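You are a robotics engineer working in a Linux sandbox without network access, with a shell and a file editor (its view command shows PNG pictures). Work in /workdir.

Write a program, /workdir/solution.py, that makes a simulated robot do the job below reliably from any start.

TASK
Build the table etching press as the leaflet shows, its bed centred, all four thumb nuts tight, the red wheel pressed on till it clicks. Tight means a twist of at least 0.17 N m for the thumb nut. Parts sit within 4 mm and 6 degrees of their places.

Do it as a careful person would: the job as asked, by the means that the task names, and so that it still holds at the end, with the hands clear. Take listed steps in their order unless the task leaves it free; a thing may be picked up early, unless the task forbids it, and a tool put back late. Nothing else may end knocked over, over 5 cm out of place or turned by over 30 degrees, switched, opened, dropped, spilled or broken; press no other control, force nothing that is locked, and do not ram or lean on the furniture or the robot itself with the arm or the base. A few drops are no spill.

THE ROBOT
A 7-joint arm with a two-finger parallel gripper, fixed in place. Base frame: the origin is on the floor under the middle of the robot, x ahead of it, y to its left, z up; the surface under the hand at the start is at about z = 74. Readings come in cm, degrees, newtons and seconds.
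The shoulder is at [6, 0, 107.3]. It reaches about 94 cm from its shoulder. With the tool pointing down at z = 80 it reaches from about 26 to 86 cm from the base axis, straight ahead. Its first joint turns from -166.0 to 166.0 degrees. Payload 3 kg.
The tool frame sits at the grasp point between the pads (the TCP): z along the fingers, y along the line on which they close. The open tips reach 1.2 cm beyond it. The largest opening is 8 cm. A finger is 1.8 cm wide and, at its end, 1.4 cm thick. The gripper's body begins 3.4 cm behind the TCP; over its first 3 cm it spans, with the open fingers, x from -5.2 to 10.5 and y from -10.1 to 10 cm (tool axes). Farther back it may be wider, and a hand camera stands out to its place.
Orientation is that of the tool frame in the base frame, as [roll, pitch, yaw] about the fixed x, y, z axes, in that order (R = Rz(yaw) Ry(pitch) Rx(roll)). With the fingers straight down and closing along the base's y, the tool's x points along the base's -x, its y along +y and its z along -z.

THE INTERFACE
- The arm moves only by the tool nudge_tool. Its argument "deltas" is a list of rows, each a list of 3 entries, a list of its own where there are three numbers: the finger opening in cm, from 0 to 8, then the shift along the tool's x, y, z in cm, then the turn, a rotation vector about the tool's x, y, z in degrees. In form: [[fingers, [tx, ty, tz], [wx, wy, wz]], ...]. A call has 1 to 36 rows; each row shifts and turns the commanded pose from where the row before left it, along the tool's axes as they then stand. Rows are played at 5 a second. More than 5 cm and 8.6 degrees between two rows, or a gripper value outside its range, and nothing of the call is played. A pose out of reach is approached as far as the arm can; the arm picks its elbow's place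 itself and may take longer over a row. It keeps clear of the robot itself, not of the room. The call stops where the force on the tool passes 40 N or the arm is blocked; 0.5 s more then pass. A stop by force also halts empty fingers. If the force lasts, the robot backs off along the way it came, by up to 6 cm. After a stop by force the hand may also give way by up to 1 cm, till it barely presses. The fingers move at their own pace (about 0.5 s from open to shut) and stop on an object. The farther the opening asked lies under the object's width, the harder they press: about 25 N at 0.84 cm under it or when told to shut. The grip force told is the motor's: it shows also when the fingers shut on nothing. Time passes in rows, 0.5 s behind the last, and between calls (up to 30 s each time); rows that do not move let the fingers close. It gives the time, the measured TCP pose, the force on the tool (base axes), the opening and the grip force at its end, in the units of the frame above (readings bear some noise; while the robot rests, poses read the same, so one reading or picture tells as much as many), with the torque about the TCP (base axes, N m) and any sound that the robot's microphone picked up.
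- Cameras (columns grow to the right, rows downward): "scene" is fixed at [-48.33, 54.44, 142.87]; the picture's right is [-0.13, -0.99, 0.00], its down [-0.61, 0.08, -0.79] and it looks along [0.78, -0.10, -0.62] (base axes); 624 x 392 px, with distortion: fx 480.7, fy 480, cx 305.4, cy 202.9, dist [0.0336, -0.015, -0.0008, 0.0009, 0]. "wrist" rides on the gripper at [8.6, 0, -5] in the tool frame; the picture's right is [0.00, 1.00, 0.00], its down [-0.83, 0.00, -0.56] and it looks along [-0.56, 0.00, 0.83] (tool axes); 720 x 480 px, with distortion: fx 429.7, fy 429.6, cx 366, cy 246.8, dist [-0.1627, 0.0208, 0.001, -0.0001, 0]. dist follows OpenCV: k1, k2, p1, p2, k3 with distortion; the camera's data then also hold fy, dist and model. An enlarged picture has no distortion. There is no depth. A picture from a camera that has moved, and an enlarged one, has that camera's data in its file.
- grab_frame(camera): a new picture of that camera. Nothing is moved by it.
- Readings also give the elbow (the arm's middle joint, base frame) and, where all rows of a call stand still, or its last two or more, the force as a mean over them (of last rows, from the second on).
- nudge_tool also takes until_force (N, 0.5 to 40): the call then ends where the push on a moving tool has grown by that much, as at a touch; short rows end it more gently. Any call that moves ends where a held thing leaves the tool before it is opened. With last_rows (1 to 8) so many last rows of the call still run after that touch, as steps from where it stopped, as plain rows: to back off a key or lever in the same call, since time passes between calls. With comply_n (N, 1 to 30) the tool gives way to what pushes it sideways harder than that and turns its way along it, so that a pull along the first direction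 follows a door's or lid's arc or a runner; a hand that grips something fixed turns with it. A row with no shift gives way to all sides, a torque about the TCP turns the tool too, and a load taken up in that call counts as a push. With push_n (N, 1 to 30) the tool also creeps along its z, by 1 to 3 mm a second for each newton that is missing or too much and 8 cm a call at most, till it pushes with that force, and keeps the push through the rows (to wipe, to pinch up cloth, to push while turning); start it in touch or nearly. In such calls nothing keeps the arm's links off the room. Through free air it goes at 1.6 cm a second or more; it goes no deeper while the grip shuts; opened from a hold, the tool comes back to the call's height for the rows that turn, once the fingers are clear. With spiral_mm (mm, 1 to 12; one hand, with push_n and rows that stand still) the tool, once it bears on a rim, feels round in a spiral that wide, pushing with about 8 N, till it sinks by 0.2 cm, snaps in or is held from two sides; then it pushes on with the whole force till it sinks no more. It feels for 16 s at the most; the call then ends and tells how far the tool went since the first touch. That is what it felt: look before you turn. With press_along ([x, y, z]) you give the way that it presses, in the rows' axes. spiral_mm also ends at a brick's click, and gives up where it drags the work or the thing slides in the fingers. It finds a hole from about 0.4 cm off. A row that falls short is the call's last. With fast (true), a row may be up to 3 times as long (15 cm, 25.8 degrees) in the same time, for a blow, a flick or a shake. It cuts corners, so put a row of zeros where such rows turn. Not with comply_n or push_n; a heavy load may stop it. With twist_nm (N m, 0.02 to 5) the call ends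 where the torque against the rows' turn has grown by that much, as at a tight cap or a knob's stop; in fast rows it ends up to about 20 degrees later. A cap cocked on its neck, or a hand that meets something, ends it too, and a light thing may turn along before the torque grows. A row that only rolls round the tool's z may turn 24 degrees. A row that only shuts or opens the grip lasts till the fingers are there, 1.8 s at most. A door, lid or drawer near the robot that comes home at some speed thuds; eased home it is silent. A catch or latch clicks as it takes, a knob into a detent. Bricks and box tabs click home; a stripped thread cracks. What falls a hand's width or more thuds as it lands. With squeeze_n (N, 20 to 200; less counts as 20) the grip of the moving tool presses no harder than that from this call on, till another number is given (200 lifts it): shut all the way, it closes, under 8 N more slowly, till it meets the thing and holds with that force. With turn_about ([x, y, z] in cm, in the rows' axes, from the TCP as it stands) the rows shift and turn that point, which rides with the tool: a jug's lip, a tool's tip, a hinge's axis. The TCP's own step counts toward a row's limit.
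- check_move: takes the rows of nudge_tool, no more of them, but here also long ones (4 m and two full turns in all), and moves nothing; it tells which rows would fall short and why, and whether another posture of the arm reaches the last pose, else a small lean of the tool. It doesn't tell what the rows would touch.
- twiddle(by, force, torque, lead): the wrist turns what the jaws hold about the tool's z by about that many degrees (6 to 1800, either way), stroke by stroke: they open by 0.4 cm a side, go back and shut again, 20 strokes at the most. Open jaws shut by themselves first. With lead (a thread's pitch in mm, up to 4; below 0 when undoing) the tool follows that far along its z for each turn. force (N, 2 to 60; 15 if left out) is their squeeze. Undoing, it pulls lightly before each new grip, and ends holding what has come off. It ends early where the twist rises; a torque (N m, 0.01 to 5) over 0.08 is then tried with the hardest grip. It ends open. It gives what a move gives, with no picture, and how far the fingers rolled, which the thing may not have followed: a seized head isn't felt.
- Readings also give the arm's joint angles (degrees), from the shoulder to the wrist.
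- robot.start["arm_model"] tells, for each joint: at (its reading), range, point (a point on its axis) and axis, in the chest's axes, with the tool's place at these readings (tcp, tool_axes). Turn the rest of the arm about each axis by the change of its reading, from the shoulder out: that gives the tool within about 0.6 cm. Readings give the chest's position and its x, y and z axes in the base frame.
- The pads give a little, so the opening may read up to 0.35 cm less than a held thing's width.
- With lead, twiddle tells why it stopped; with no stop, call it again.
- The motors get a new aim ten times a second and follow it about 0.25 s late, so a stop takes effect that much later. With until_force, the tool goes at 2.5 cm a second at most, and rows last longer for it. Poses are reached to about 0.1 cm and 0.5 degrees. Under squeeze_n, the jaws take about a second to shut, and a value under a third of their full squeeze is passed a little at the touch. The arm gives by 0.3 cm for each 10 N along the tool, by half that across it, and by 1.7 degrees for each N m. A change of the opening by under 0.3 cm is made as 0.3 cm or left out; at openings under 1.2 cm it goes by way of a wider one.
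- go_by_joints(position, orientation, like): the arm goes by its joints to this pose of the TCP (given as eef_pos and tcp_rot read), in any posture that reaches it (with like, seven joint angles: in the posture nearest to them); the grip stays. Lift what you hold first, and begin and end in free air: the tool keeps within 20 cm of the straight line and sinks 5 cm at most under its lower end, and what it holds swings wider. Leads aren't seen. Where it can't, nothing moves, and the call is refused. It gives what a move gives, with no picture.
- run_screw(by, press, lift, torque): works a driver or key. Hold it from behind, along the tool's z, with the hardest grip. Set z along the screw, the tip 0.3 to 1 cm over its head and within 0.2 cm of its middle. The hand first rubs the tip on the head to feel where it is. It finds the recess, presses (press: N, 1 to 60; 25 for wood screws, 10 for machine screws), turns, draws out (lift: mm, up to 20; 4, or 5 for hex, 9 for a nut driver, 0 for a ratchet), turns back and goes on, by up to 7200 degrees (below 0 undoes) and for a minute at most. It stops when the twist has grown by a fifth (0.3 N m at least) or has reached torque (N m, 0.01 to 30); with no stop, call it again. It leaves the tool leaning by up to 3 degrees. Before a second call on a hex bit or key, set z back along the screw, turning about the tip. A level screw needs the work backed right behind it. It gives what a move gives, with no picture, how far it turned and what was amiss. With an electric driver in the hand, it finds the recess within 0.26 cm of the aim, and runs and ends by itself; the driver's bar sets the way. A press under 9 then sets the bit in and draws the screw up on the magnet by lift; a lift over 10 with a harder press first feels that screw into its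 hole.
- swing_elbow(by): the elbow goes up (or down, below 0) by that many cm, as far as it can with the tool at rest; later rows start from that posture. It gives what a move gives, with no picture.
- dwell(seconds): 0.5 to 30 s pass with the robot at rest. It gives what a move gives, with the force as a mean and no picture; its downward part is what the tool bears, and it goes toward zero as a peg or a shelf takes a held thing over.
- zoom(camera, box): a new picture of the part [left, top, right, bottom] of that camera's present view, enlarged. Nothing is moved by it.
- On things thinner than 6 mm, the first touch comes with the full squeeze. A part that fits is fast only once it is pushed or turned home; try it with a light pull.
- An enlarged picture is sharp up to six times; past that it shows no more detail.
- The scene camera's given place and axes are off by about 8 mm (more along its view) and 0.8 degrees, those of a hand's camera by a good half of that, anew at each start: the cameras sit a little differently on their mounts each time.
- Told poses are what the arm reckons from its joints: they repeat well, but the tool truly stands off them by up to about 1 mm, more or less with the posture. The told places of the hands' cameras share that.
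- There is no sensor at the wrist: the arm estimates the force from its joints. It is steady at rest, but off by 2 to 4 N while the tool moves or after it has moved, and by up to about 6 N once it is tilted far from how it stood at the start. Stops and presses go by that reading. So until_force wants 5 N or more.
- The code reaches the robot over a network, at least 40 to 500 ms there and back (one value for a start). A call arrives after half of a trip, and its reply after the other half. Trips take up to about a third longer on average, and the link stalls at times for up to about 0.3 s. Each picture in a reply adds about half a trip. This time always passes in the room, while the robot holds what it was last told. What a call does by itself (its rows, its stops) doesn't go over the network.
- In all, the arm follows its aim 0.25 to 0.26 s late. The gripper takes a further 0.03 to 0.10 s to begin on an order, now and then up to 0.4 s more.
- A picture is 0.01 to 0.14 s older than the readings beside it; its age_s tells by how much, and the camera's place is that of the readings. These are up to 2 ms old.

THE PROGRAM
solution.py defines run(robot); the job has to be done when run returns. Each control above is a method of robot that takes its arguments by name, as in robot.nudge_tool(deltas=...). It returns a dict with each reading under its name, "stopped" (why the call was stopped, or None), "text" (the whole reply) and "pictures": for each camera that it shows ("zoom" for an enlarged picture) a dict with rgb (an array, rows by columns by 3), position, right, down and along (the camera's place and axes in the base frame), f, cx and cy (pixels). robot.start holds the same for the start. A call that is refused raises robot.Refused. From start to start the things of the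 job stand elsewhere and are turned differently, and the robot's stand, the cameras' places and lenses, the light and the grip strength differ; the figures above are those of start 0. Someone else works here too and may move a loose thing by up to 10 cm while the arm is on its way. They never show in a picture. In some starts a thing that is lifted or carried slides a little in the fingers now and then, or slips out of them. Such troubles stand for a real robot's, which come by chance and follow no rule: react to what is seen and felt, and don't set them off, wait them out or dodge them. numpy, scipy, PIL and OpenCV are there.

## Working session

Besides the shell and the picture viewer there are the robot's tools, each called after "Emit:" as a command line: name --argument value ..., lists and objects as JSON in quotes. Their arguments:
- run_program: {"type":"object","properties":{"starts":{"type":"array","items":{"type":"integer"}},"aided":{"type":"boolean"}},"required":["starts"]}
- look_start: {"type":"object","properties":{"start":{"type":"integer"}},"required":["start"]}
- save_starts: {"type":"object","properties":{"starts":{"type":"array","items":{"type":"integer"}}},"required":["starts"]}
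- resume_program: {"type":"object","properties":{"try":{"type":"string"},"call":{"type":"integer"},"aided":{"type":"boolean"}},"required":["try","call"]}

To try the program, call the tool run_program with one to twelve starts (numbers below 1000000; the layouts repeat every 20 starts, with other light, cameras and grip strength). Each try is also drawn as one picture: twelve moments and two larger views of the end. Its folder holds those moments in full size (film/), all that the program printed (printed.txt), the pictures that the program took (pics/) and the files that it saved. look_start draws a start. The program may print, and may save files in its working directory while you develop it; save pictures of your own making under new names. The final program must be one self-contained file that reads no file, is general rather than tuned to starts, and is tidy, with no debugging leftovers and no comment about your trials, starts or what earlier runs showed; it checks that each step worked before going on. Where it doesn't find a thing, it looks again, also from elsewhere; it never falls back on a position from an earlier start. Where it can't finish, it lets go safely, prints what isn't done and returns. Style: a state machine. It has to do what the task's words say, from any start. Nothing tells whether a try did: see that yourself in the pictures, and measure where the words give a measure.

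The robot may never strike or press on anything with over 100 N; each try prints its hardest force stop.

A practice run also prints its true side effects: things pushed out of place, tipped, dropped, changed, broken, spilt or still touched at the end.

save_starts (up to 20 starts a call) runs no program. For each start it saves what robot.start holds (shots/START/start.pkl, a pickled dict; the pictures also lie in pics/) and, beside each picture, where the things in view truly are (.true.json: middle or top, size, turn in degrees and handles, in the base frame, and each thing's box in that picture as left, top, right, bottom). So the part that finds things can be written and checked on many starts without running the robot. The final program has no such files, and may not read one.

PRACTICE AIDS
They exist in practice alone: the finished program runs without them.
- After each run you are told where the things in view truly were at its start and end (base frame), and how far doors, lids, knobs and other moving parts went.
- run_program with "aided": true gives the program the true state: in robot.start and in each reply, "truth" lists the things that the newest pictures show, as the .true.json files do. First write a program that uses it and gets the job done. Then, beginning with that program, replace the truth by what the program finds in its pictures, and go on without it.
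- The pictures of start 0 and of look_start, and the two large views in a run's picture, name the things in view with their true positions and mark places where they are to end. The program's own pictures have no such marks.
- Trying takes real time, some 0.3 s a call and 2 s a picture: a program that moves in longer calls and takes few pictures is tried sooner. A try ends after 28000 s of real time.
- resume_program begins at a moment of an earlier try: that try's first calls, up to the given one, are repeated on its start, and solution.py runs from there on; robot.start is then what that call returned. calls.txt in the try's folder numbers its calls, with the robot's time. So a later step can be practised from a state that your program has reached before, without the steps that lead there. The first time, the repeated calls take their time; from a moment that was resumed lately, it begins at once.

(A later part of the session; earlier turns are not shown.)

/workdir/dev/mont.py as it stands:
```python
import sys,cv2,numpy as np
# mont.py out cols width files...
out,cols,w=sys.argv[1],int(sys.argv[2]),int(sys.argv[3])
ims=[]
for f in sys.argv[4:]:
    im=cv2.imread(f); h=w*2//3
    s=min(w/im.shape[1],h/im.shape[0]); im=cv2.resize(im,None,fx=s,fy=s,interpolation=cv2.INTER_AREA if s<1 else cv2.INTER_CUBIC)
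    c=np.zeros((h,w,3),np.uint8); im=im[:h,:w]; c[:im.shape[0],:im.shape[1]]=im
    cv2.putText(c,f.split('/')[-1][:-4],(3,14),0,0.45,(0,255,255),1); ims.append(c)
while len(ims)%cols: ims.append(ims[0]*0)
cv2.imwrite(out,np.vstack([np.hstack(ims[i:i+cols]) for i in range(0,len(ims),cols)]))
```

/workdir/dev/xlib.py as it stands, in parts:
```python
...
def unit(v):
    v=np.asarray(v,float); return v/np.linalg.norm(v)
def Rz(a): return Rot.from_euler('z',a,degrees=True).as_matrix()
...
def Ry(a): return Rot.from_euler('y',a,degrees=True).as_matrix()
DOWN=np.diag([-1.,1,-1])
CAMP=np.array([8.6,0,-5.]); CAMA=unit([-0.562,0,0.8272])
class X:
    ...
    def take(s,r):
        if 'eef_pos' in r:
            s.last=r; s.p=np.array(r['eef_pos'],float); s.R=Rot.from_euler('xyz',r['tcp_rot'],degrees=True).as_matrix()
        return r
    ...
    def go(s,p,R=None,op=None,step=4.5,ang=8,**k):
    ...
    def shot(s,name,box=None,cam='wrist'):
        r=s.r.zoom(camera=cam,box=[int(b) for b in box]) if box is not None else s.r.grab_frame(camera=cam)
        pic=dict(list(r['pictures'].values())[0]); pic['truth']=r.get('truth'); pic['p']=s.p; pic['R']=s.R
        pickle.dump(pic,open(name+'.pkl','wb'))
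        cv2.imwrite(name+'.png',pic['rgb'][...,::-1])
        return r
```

View /workdir/my/a.jpg

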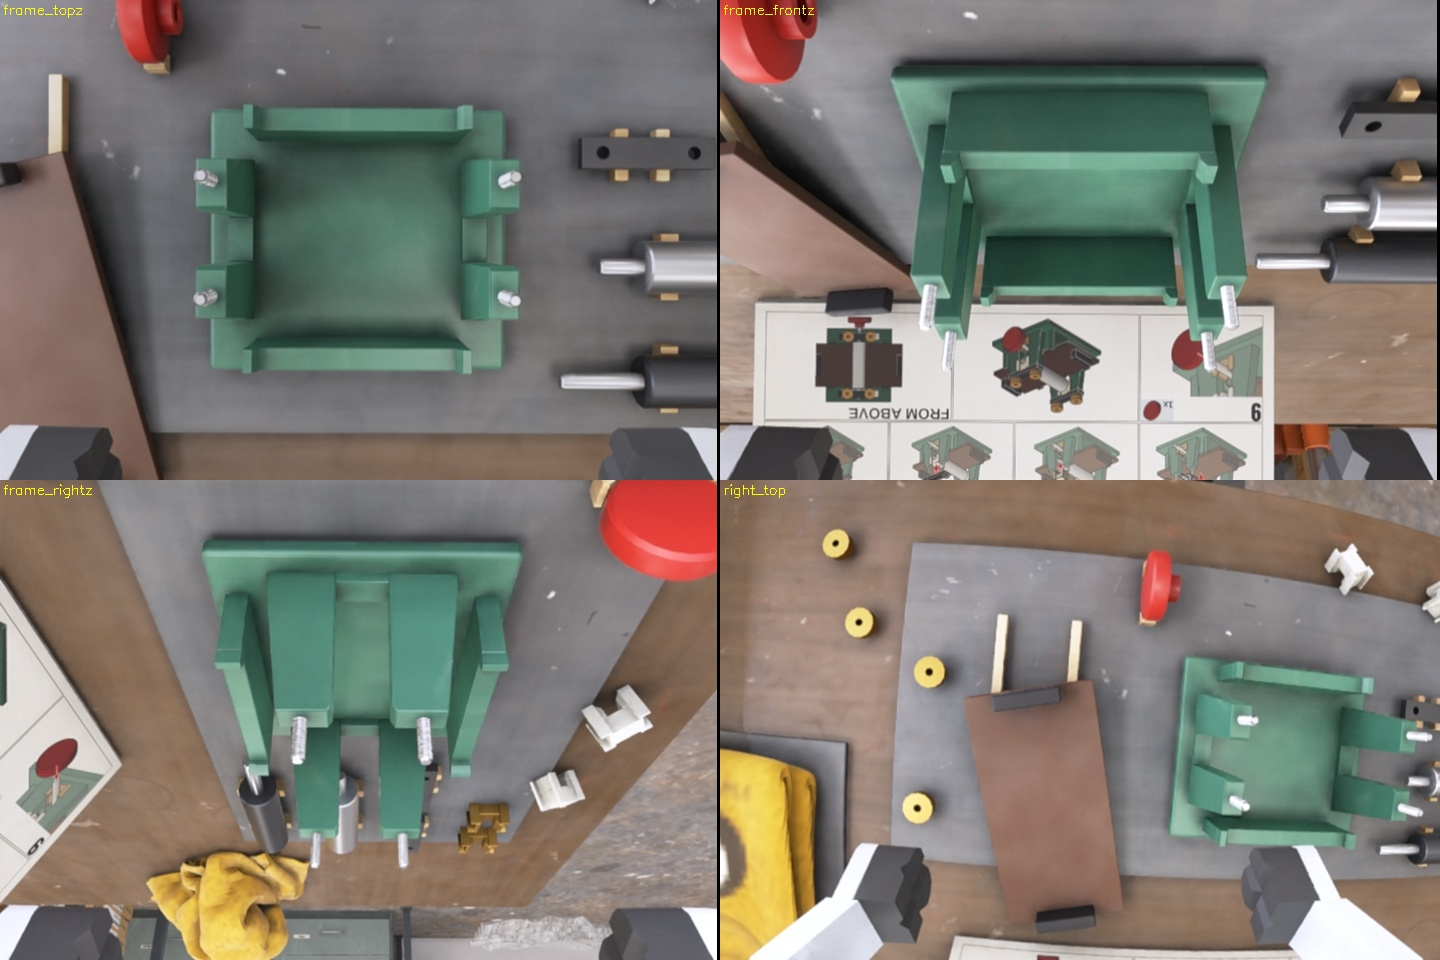

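```bash
cd /workdir && cat >> dev/xlib.py <<'EOF'

class Kin:
    def __init__(s,start):
        m=start['arm_model']; c=np.array(start['chest position'])
        s.at=np.array(m['at']); s.rng=np.array(m['range']); s.pt=np.array(m['point'])+c
        s.ax=np.array([unit(a) for a in m['axis']]); s.tcp=np.array(m['tcp'])+c
        s.R0=Rot.from_matrix(np.array(m['tool_axes']).T).as_matrix()
    def fk(s,q):
        R=np.eye(3);t=np.zeros(3);A=[];P=[]
        Rs=Rot.from_rotvec(s.ax*np.radians(q-s.at)[:,None]).as_matrix()
        for i in range(7):
            A.append(R@s.ax[i]);P.append(R@s.pt[i]+t)
            t=t+R@(s.pt[i]-Rs[i]@s.pt[i]);R=R@Rs[i]
        return R@s.tcp+t,R@s.R0,np.array(A),np.array(P)
    def ik(s,p,R,q3=0,q0=None):
        best=None
        for q7 in ([-150,-45,60] if q0 is None else [0]):
            q=np.array([np.degrees(np.arctan2(p[1],p[0]-6))-q3*.5,20,q3,100,0,60,q7],float) if q0 is None else np.array(q0,float)
            for it in range(60):
                pp,RR,A,P=s.fk(q)
                e=np.r_[(p-pp)/30,Rot.from_matrix(R@RR.T).as_rotvec()]
                if np.linalg.norm(e)<1e-4: break
                J=np.vstack([np.cross(A,pp-P).T/30,A.T]);J[:,2]=0
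                dq=np.degrees(J.T@np.linalg.solve(J@J.T+1e-3*np.eye(6),e))
                q=np.clip(q+dq*min(1,25/abs(dq).max()),s.rng[:,0]+1,s.rng[:,1]-1)
            if best is None or np.linalg.norm(e)<best[0]: best=(np.linalg.norm(e),q)
        return best
def jgo(x,K,p,R):
    p=np.array(p,float)
    for q3 in (0,20,-20,40,-40):
        e,q=K.ik(p,R,q3)
        if e<1e-3: break
    else: print('no ik',p); return False
    try:
        r=x.take(x.r.go_by_joints(position=p.tolist(),orientation=Rot.from_matrix(R).as_euler('xyz',degrees=True).tolist(),like=q.tolist()))
    except x.r.Refused as ex:
        print('refused',ex); return False
    print('jgo err',np.round(x.p-p,2),np.round(Rot.from_matrix(x.R@R.T).as_rotvec(degrees=True),1),np.round(np.array(r['joint angles'])-q),r['time_s'],r['stopped'])
    return True
def jview(x,K,t,R,d): return jgo(x,K,np.array(t)-R@(CAMP+CAMA*d),R)
def zbox(z): return (366-360/z,247-240/z,366+360/z,247+240/z)
EOF
cat > dev/x2.py <<'EOF'
def run(robot):
    x=X(robot);K=Kin(robot.start)
    F=Rz(-45); o=np.array([42.8,40.0,0])
    W=lambda a,b,c:o+F@np.array([a,b,c])
    def V(name,t,az,el,d,z,full=False):
        # az: way the camera looks in frame axes; el: angle from straight down
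        R=Rz(az-45)@Ry(34.2-el)@DOWN
        p=W(*t)-R@(CAMP+CAMA*d)
        if x.p[2]<96: x.go(x.p+[0,0,96-x.p[2]])
        if jgo(x,K,[p[0],p[1],max(96,p[2])],R):
            if p[2]<96: x.go(p,R)
            robot.dwell(seconds=0.5)
            x.shot(name,zbox(z))
            if full: x.shot(name+'_full')
    R=Rz(45)@Ry(-20)@DOWN
    jview(x,K,W(4,24,89),R,36); x.shot('leaf')
    for i,b in enumerate([(170,130,370,270),(350,130,550,270),(170,250,370,390),(350,250,550,390)]): x.shot(f'leaf{i}',b)
    V('fr0',(0,0,80),90,0,32,1.7,True)
    V('fr1',(0,0,80),90,45,34,1.7,True)
    V('fr2',(0,0,80),180,45,34,1.7,True)
    V('fr3',(0,0,80),0,45,34,1.7,True)
    V('fr4',(0,0,80),45,35,34,1.7,True)
    V('fr5',(0,0,80),135,35,34,1.7,True)
    V('slot',(6.5,0,81),180,50,32,3.2)
    V('stud',(6.5,0,84.5),160,50,30,6)
    for n,t in (('br',(-23,-11.5,75.9)),('ny',(-17.5,-16.3,75.8))):
        V(n+'0',t,90,0,22,5)
        V(n+'1',t,90,50,24,5)
        V(n+'2',t,0,55,24,5)
        V(n+'3',t,45,40,24,5)
    V('yo0',(-16.5,-5,76.2),90,0,24,4)
    V('yo1',(-16.5,-5,76.2),70,50,26,4)
    V('ro0',(-21,4.5,76.5),90,0,28,2.1,True)
    V('ro1',(-21,4.5,76.5),90,50,28,2.1)
    V('ro2',(-13,8,76.5),150,45,32,6)
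    V('wh0',(11.2,-12.4,77.5),90,0,24,3.2)
    V('wh1',(11.2,-12.4,77.5),0,60,36,5)
    V('wh2',(11.2,-12.4,77.5),150,50,28,4)
    V('nu0',(28.9,-4.5,75.6),90,0,22,6)
    V('nu1',(28.9,-4.5,75.6),150,55,24,6)
    V('be0',(18.6,6,77),90,0,30,1.3,True)
    V('be1',(18.6,4,77),170,55,32,1.8)
EOF
sed -i "s/^        print('go',.*/        if np.linalg.norm(s.p-p)>0.3: print('go',np.round(p,2),'err',np.round(s.p-p,2),'F',r['ft_force'],'q',r['joint angles'])/" dev/xlib.py
cat dev/xlib.py dev/x2.py > solution.py
```

```text
(no output)
```

Emit:
run_program --starts '[1]' --aided true

```text
start 1: the program ran to its end; ended at 162 s after 122 calls; force stops 0; side effects: none; picture: runs/004_start1/film.png
truly, at the start (base frame, cm): bronze lower bearing middle [14.5, 52.0, 75.9], turned -45.0 degrees; nylon upper bearing middle [18.9, 40.9, 75.8], turned -78.0 degrees; black yoke middle [20.5, 55.2, 76.2], turned 45.0 degrees; bronze lower bearing middle [18.4, 48.1, 75.9], turned -45.0 degrees; nylon upper bearing middle [26.3, 32.3, 75.8], turned -19.0 degrees; black yoke middle [27.6, 48.1, 76.2], turned 45.0 degrees; dark drive roller middle [34.0, 60.0, 76.5], turned -135.0 degrees; bright top roller middle [28.6, 56.2, 76.5], turned -134.0 degrees; press bed middle [60.2, 31.1, 77.0], turned -32.0 degrees; thumb nut middle [59.6, 1.9, 74.7], turned 24.0 degrees; thumb nut middle [62.2, 8.9, 74.7], turned -32.0 degrees; thumb nut middle [60.1, 16.4, 75.6], turned 108.0 degrees; thumb nut middle [68.1, 24.0, 75.6], turned -45.0 degrees; red hand wheel middle [41.9, 23.3, 77.5], turned 45.0 degrees; table press frame middle [42.8, 40.0, 80.4], turned -45.0 degrees; table press board middle [41.4, 38.5, 75.0], turned -45.0 degrees
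truly, at the end (base frame, cm): bronze lower bearing middle [14.5, 52.0, 75.9], turned -45.0 degrees; nylon upper bearing middle [18.9, 40.9, 75.8], turned -78.0 degrees; black yoke middle [20.5, 55.2, 76.2], turned 45.0 degrees; bronze lower bearing middle [18.4, 48.1, 75.9], turned -45.0 degrees; nylon upper bearing middle [26.3, 32.3, 75.8], turned -19.0 degrees; black yoke middle [27.6, 48.1, 76.2], turned 45.0 degrees; dark drive roller middle [34.0, 60.0, 76.5], turned -135.0 degrees; bright top roller middle [28.6, 56.2, 76.5], turned -134.0 degrees; press bed middle [60.2, 31.1, 77.0], turned -32.0 degrees; thumb nut middle [59.6, 1.9, 74.7], turned 24.0 degrees; thumb nut middle [62.2, 8.9, 74.7], turned -32.0 degrees; thumb nut middle [60.1, 16.4, 75.6], turned 108.0 degrees; thumb nut middle [68.1, 24.0, 75.6], turned -45.0 degrees; red hand wheel middle [41.9, 23.3, 77.5], turned 45.0 degrees; folded yellow t-shirt middle [86.9, 16.3, 77.7], turned -44.0 degrees; folded yellow t-shirt middle [87.4, 17.3, 75.6], turned -46.0 degrees
jgo err [ 0.04 -0.   -0.01] [0.1 0.1 0.1] [ 8.  0. -8. -0. -0.  0. -0.] 2.3 None
jgo err [ 0.01 -0.02  0.06] [ 0.1 -0.2  0.3] [ 1. -0. -2.  0.  0. -0. -1.] 6.9 None
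jgo err [ 0.01  0.01 -0.  ] [-0.1 -0.1 -0. ] [-0.  0.  0. -0. -0. -0.  0.] 12.4 None
jgo err [0.03 0.03 0.02] [-0.2  0.1 -0.1] [ 3.  0. -4. -0.  0.  0. -0.] 18.1 None
jgo err [-0.02  0.01  0.01] [0.2 0.1 0. ] [-2. -0.  2.  0. -0. -0.  0.] 26.4 None
jgo err [-0.02 -0.06 -0.01] [ 0.  -0.2  0.1] [ 1. -0. -1.  0. -0. -0.  0.] 30.7 None
jgo err [ 0.04 -0.03  0.02] [-0.3  0.1 -0.1] [ 4.  0. -4. -0. -1.  0.  1.] 36.4 None
jgo err [ 0.02 -0.04  0.03] [-0.3 -0.   0.1] [ 0. -0. -0. -0. -0.  0.  0.] 41.0 None
jgo err [-0.02 -0.   -0.07] [-0.1 -0.   0. ] [ 1.  0. -1.  0. -0. -0.  0.] 44.0 None
jgo err [-0.09 -0.01 -0.02] [-0.1 -0.2 -0.2] [-1. -0.  2.  0. -1. -0.  1.] 49.5 None
jgo err [-0.02  0.02 -0.01] [-0.1 -0.1 -0.1] [-3.  0.  3.  0.  2. -0. -1.] 55.9 None
no ik [11.44494786 55.09159618 96.        ]
jgo err [-0.03 -0.    0.01] [-0.2  0.2 -0.1] [-5. -0.  5. -0.  0.  0. -0.] 63.0 None
jgo err [0.05 0.02 0.04] [-0.  -0.   0.1] [-2.  0.  2. -0. -0.  0.  0.] 69.7 None
jgo err [-0.01  0.01  0.  ] [ 0.1 -0.2 -0. ] [-2. -0.  2.  0.  2. -0. -1.] 76.1 None
no ik [11.9399226  47.80839633 96.        ]
jgo err [0.01 0.08 0.02] [-0.3  0.1 -0.3] [-3.  0.  3. -0.  1.  0. -1.] 82.5 None
jgo err [ 0.01  0.03 -0.06] [-0.1  0.2  0. ] [-3.  0.  3. -0. -1.  0.  1.] 89.2 None
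jgo err [-0.03 -0.02  0.02] [-0.1 -0.  -0.2] [ 2. -0. -2. -0. -1.  0.  1.] 95.9 None
jgo err [ 0.01  0.01 -0.01] [-0.1 -0.1 -0.2] [-1.  0.  3. -0. -2. -0.  1.] 104.0 None
jgo err [-0.   -0.    0.05] [ 0.1 -0.1  0.2] [-1. -0.  1.  0.  0. -0. -0.] 111.8 None
jgo err [ 0.02 -0.   -0.04] [-0.1  0.2  0.1] [ 2.  0. -2. -0.  0.  0. -0.] 118.9 None
jgo err [ 0.01 -0.02  0.03] [-0.1 -0.1 -0.3] [-0. -0.  0.  0. -0. -0.  0.] 124.8 None
no ik [26.92151568 38.34223614 96.        ]
jgo err [0.01 0.03 0.02] [ 0.1 -0.1  0.2] [ 4. -0. -4. -0. -1. -0.  1.] 132.8 None
jgo err [ 0.03 -0.04  0.  ] [-0.3  0.   0. ] [-0.  0.  0. -0. -0.  0.  0.] 139.4 None
jgo err [-0.01 -0.04  0.01] [-0.1  0.1  0.1] [-2. -0.  2.  0. -1. -0.  0.] 146.7 None
jgo err [-0.04  0.02  0.03] [-0.2 -0.2 -0.1] [ 1. -0. -3.  1.  2. -0. -1.] 154.0 None
jgo err [0.05 0.02 0.04] [ 0.1 -0.2  0.1] [-0. -0.  1. -0. -0. -0. -0.] 159.6 None
```

```bash
cd /workdir; python3 dev/mont.py my/a.jpg 2 720 runs/004_start1/leaf[0-3].png; python3 -c "
import cv2
cv2.imwrite('my/a.jpg',cv2.imread('my/a.jpg')[::-1,::-1])"; python3 dev/mont.py my/b.jpg 3 540 runs/004_start1/{br0,br1,br3,ny0,ny1,ny3,slot,stud,nu1}.png
```

```text
(no output)
```

View /workdir/my/a.jpg

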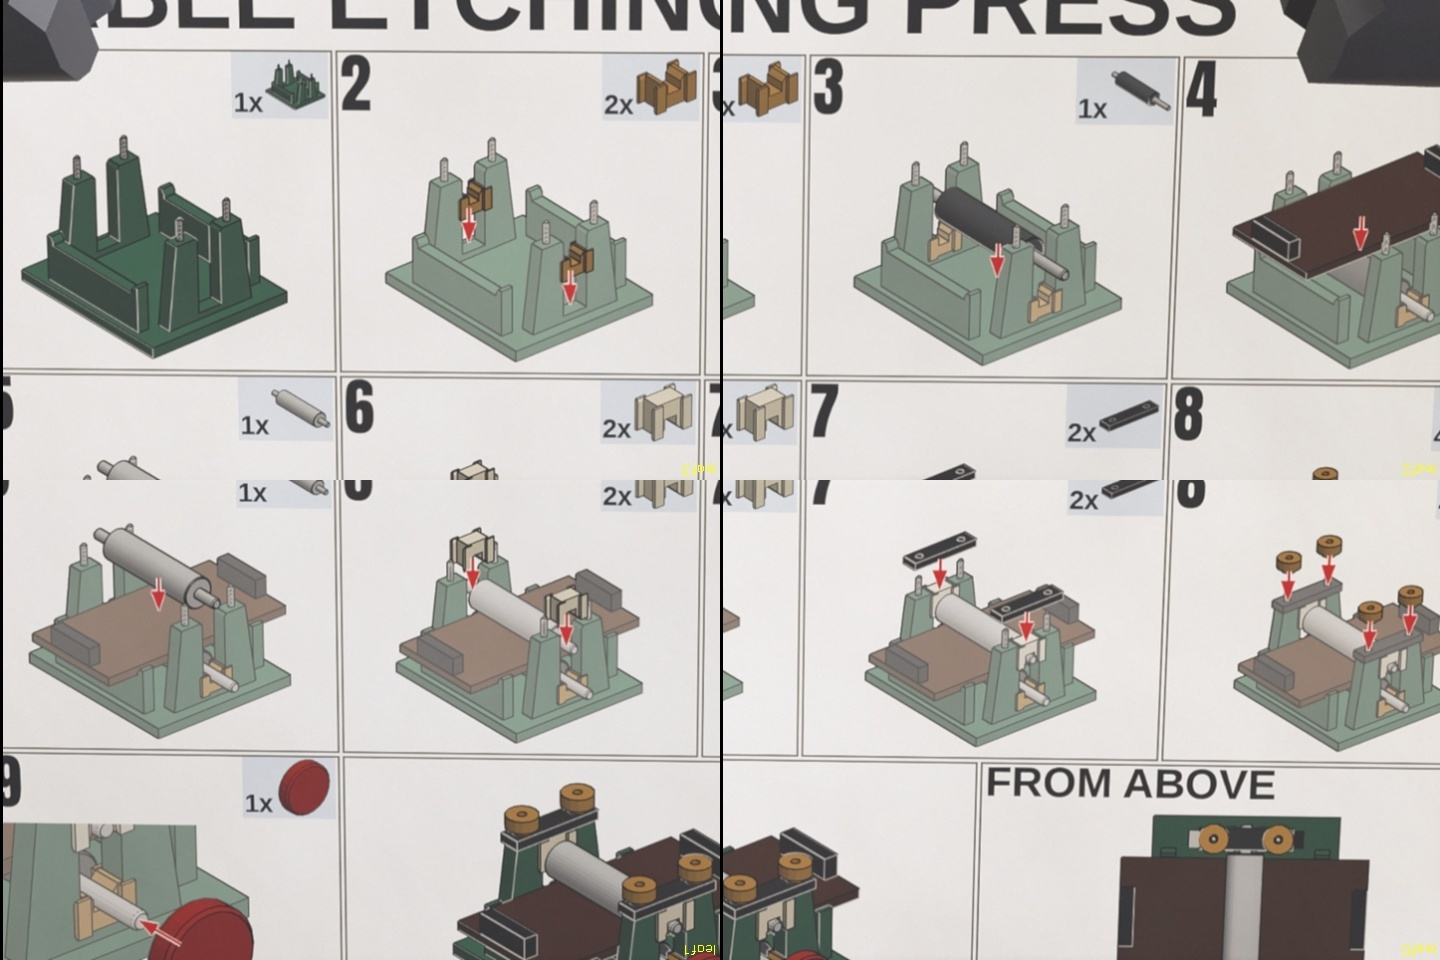

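View /workdir/my/b.jpg

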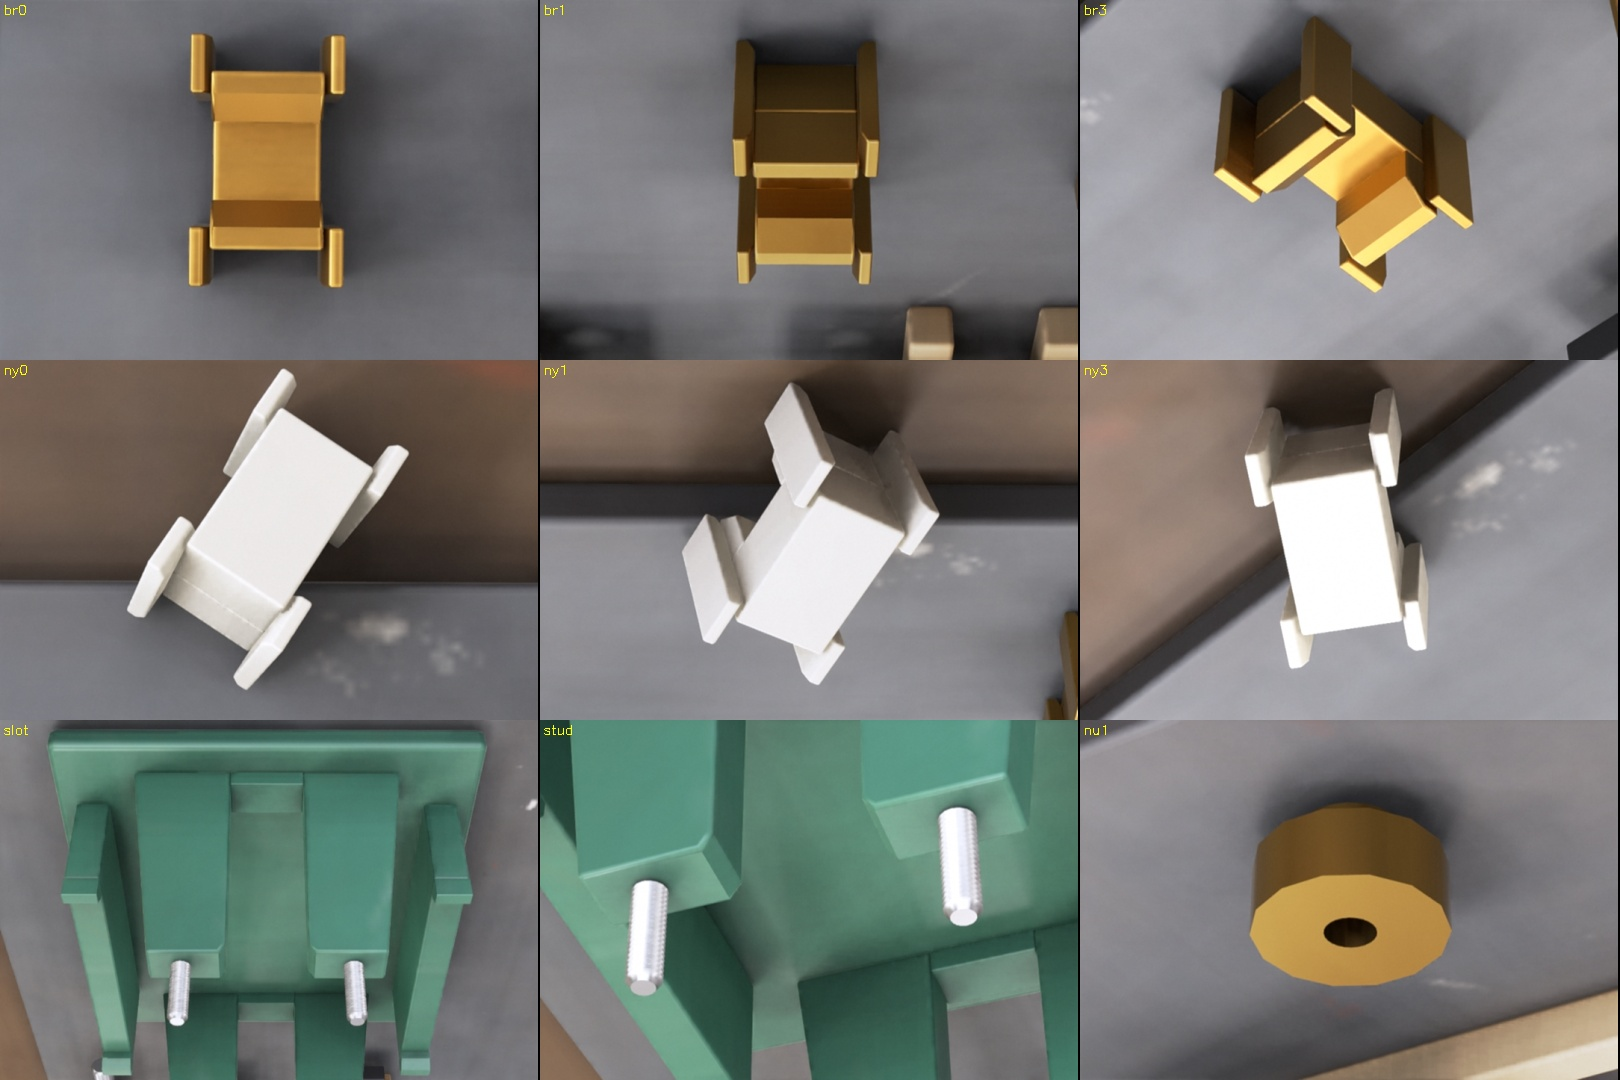

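```bash
cd /workdir && python3 dev/mont.py my/b.jpg 3 540 runs/004_start1/{yo0,yo1,ro0,ro1,ro2,wh0,wh2,be0,be1}.png
```

```text
(no output)
```

View /workdir/my/b.jpg

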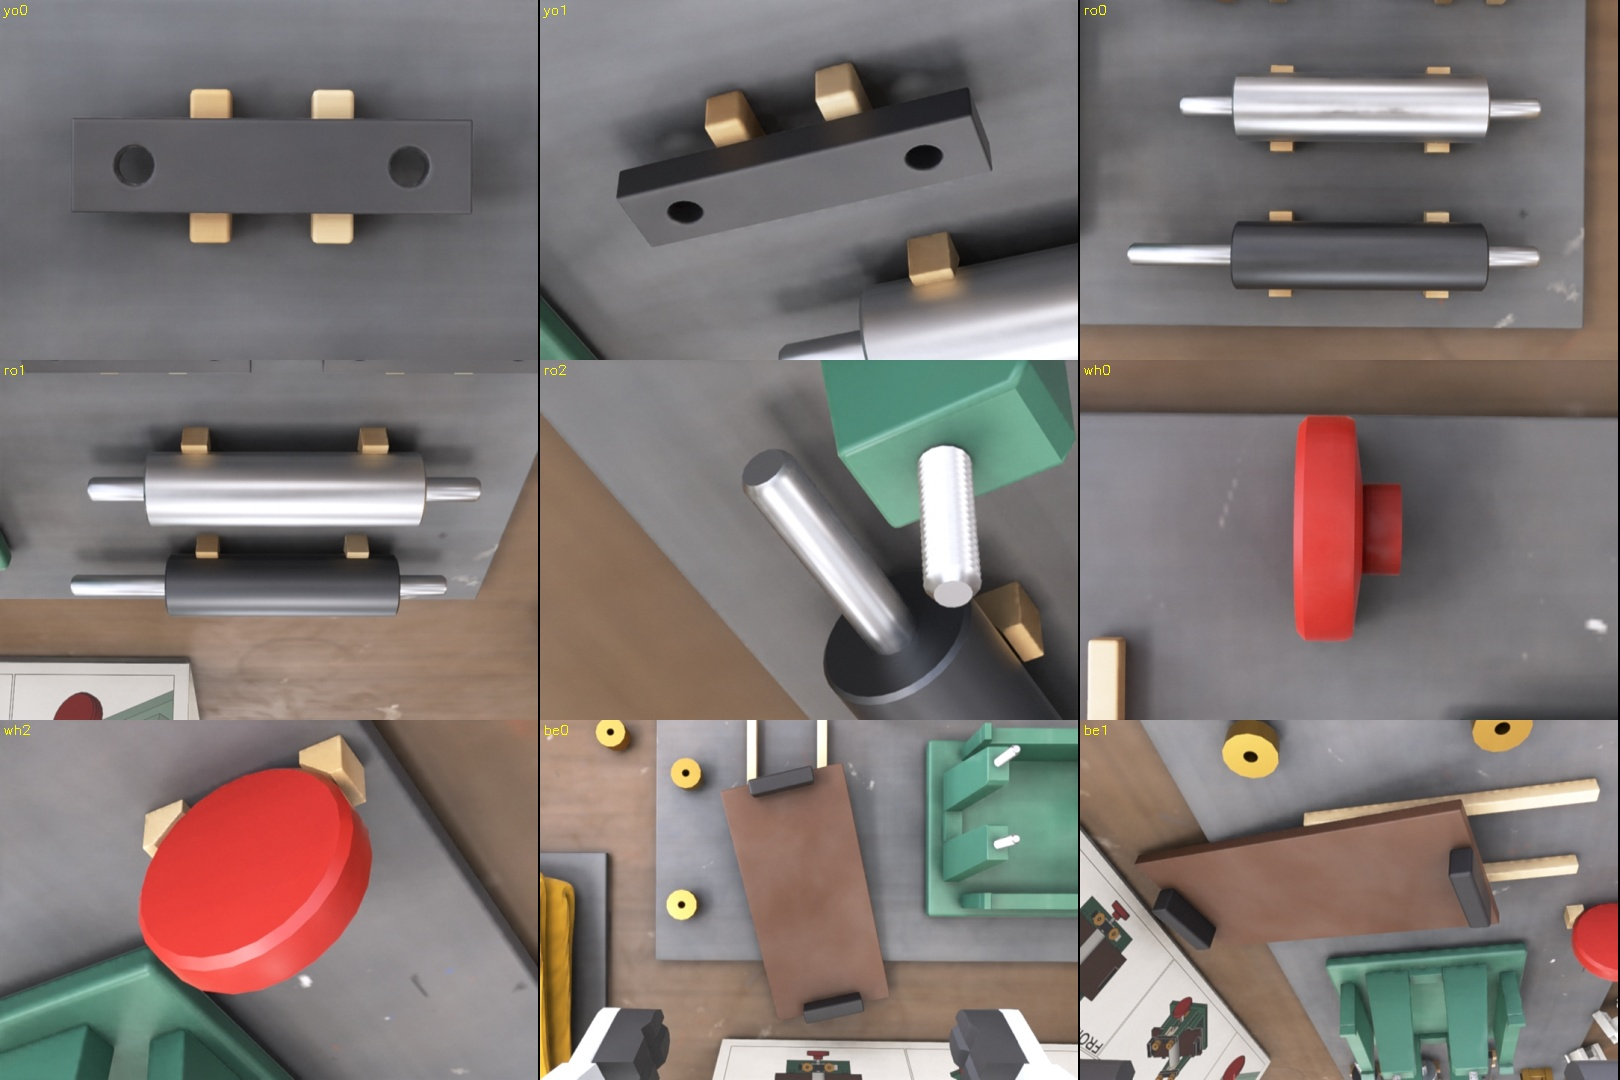

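```bash
cd /workdir
cat > dev/x3.py <<'EOF'
def run(robot):
    x=X(robot);K=Kin(robot.start)
    c=robot.start['pictures']['scene']
    p=np.array([58.,14.,140.])
    A=np.array([c['right'],c['down'],c['along']])
    for z in np.arange(150,100,-1.):
        p[2]=z; v=A@(p+[0,0,22]-c['position'])
        if v[1]/v[2]*c['f']+c['cy']>5: break
    d=unit(p+[0,0,4]-c['position']); zz=unit(np.array([0,0,-1.])+d*d[2])
    for n,yy in (('side',d),('side2',-d),('front',np.cross(zz,d)),('back',-np.cross(zz,d))):
        R=np.array([np.cross(yy,zz),yy,zz]).T
        if not jgo(x,K,p,R): continue
        x.go(p,R,3.0)
        robot.dwell(seconds=0.5)
        for m,(h,w) in enumerate(((9,19),(2,7))):
            v=A@(p-zz*h-c['position']); u=v[:2]/v[2]*c['f']+[c['cx'],c['cy']]; w=w*c['f']/v[2]
            x.shot(n+str(m),(u[0]-w,max(0,u[1]-w*.63),u[0]+w,u[1]+w*.63),'scene')
    jgo(x,K,[45,10,90],Rz(10)@DOWN)
    for op in (8,5,3,1.5,0):
        x.go(x.p,x.R,op); r=robot.dwell(seconds=1); print(op,r['opening'],r['grip_force']); x.shot(f'op{op}')
EOF
cat dev/xlib.py dev/x3.py > solution.py
```

```text
(no output)
```

Emit:
run_program --starts '[1]'

```text
start 1: the program ran to its end; ended at 51 s after 36 calls; force stops 0; side effects: none; picture: runs/005_start1/film.png
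truly, at the start (base frame, cm): bronze lower bearing middle [14.5, 52.0, 75.9], turned -45.0 degrees; nylon upper bearing middle [18.9, 40.9, 75.8], turned -78.0 degrees; black yoke middle [20.5, 55.2, 76.2], turned 45.0 degrees; bronze lower bearing middle [18.4, 48.1, 75.9], turned -45.0 degrees; nylon upper bearing middle [26.3, 32.3, 75.8], turned -19.0 degrees; black yoke middle [27.6, 48.1, 76.2], turned 45.0 degrees; dark drive roller middle [34.0, 60.0, 76.5], turned -135.0 degrees; bright top roller middle [28.6, 56.2, 76.5], turned -134.0 degrees; press bed middle [60.2, 31.1, 77.0], turned -32.0 degrees; thumb nut middle [59.6, 1.9, 74.7], turned 24.0 degrees; thumb nut middle [62.2, 8.9, 74.7], turned -32.0 degrees; thumb nut middle [60.1, 16.4, 75.6], turned 108.0 degrees; thumb nut middle [68.1, 24.0, 75.6], turned -45.0 degrees; red hand wheel middle [41.9, 23.3, 77.5], turned 45.0 degrees; table press frame middle [42.8, 40.0, 80.4], turned -45.0 degrees; table press board middle [41.4, 38.5, 75.0], turned -45.0 degrees
truly, at the end (base frame, cm): dark drive roller middle [34.0, 60.0, 76.5], turned -135.0 degrees; bright top roller middle [28.6, 56.2, 76.5], turned -134.0 degrees; press bed middle [60.2, 31.1, 77.0], turned -32.0 degrees; thumb nut middle [59.6, 1.9, 74.7], turned 24.0 degrees; thumb nut middle [62.2, 8.9, 74.7], turned -32.0 degrees; thumb nut middle [60.1, 16.4, 75.6], turned 108.0 degrees; thumb nut middle [68.1, 24.0, 75.6], turned -45.0 degrees; red hand wheel middle [41.9, 23.3, 77.5], turned 45.0 degrees; table press board middle [41.4, 38.5, 75.0], turned -45.0 degrees; table press frame middle [42.8, 40.0, 80.4], turned -45.0 degrees; folded yellow t-shirt middle [86.9, 16.3, 77.7], turned -44.0 degrees; folded yellow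 t-shirt middle [87.4, 17.3, 75.6], turned -46.0 degrees
jgo err [ 0.03 -0.08  0.02] [0.3 0.1 0.1] [ 12.  -0. -13.   0.   1.  -0.  -1.] 1.8 None
jgo err [-0.01  0.   -0.02] [ 0.1  0.  -0. ] [ 8.  0. -8.  0.  0. -0. -0.] 10.5 None
jgo err [-0.01  0.    0.02] [ 0.1 -0.1 -0.2] [ 7.  0. -8. -0.  0. -0. -0.] 20.8 None
jgo err [-0.02 -0.03 -0.05] [ 0.1  0.  -0. ] [ 3. -0. -4.  0.  0. -0. -0.] 28.9 None
jgo err [ 0.04 -0.02  0.  ] [ 0.  -0.2 -0.1] [-1. -0.  1.  0.  0. -0.  0.] 34.5 None
8 8.01 0.1
5 4.99 0.0
3 2.99 0.0
1.5 1.5 0.0
0 0.0 21.7
```

```bash
cd /workdir && cat > /tmp/g.py <<'EOF'
import pickle,cv2,numpy as np
for n in ['side0','side1','front0','front1']:
    p=pickle.load(open(f'runs/005_start1/{n}.pkl','rb'))
    im=p['rgb'][...,::-1].copy()
    A=np.array([p['right'],p['down'],p['along']])
    def pr(t):
        v=A@(p['p']+p['R']@np.array(t,float)-p['position']); return tuple(np.round(v[:2]/v[2]*p['f']+[p['cx'],p['cy']]).astype(int))
    st=2 if n[-1]=='0' else 1
    ov=im.copy()
    mk=(lambda a,z:(a,0,z)) if 'side' in n else (lambda a,z:(0,a,z))
    for a in range(-14,15,st):
        cv2.line(ov,pr(mk(a,-22)),pr(mk(a,2)),(0,255,0) if a else (0,0,255),1); cv2.putText(im,str(a),pr(mk(a,2)),0,0.4,(0,255,255),1)
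    for z in range(-22,3,st):
        cv2.line(ov,pr(mk(-14,z)),pr(mk(14,z)),(0,255,0) if z else (0,0,255),1); cv2.putText(im,str(z),pr(mk(7*st-1,z)),0,0.4,(0,255,255),1)
    cv2.imwrite(f'/tmp/{n}.png',cv2.addWeighted(im,.7,ov,.3,0))
EOF
python3 /tmp/g.py; python3 dev/mont.py my/b.jpg 2 720 /tmp/{side0,side1,front0,front1}.png
```

```text
(no output)
```

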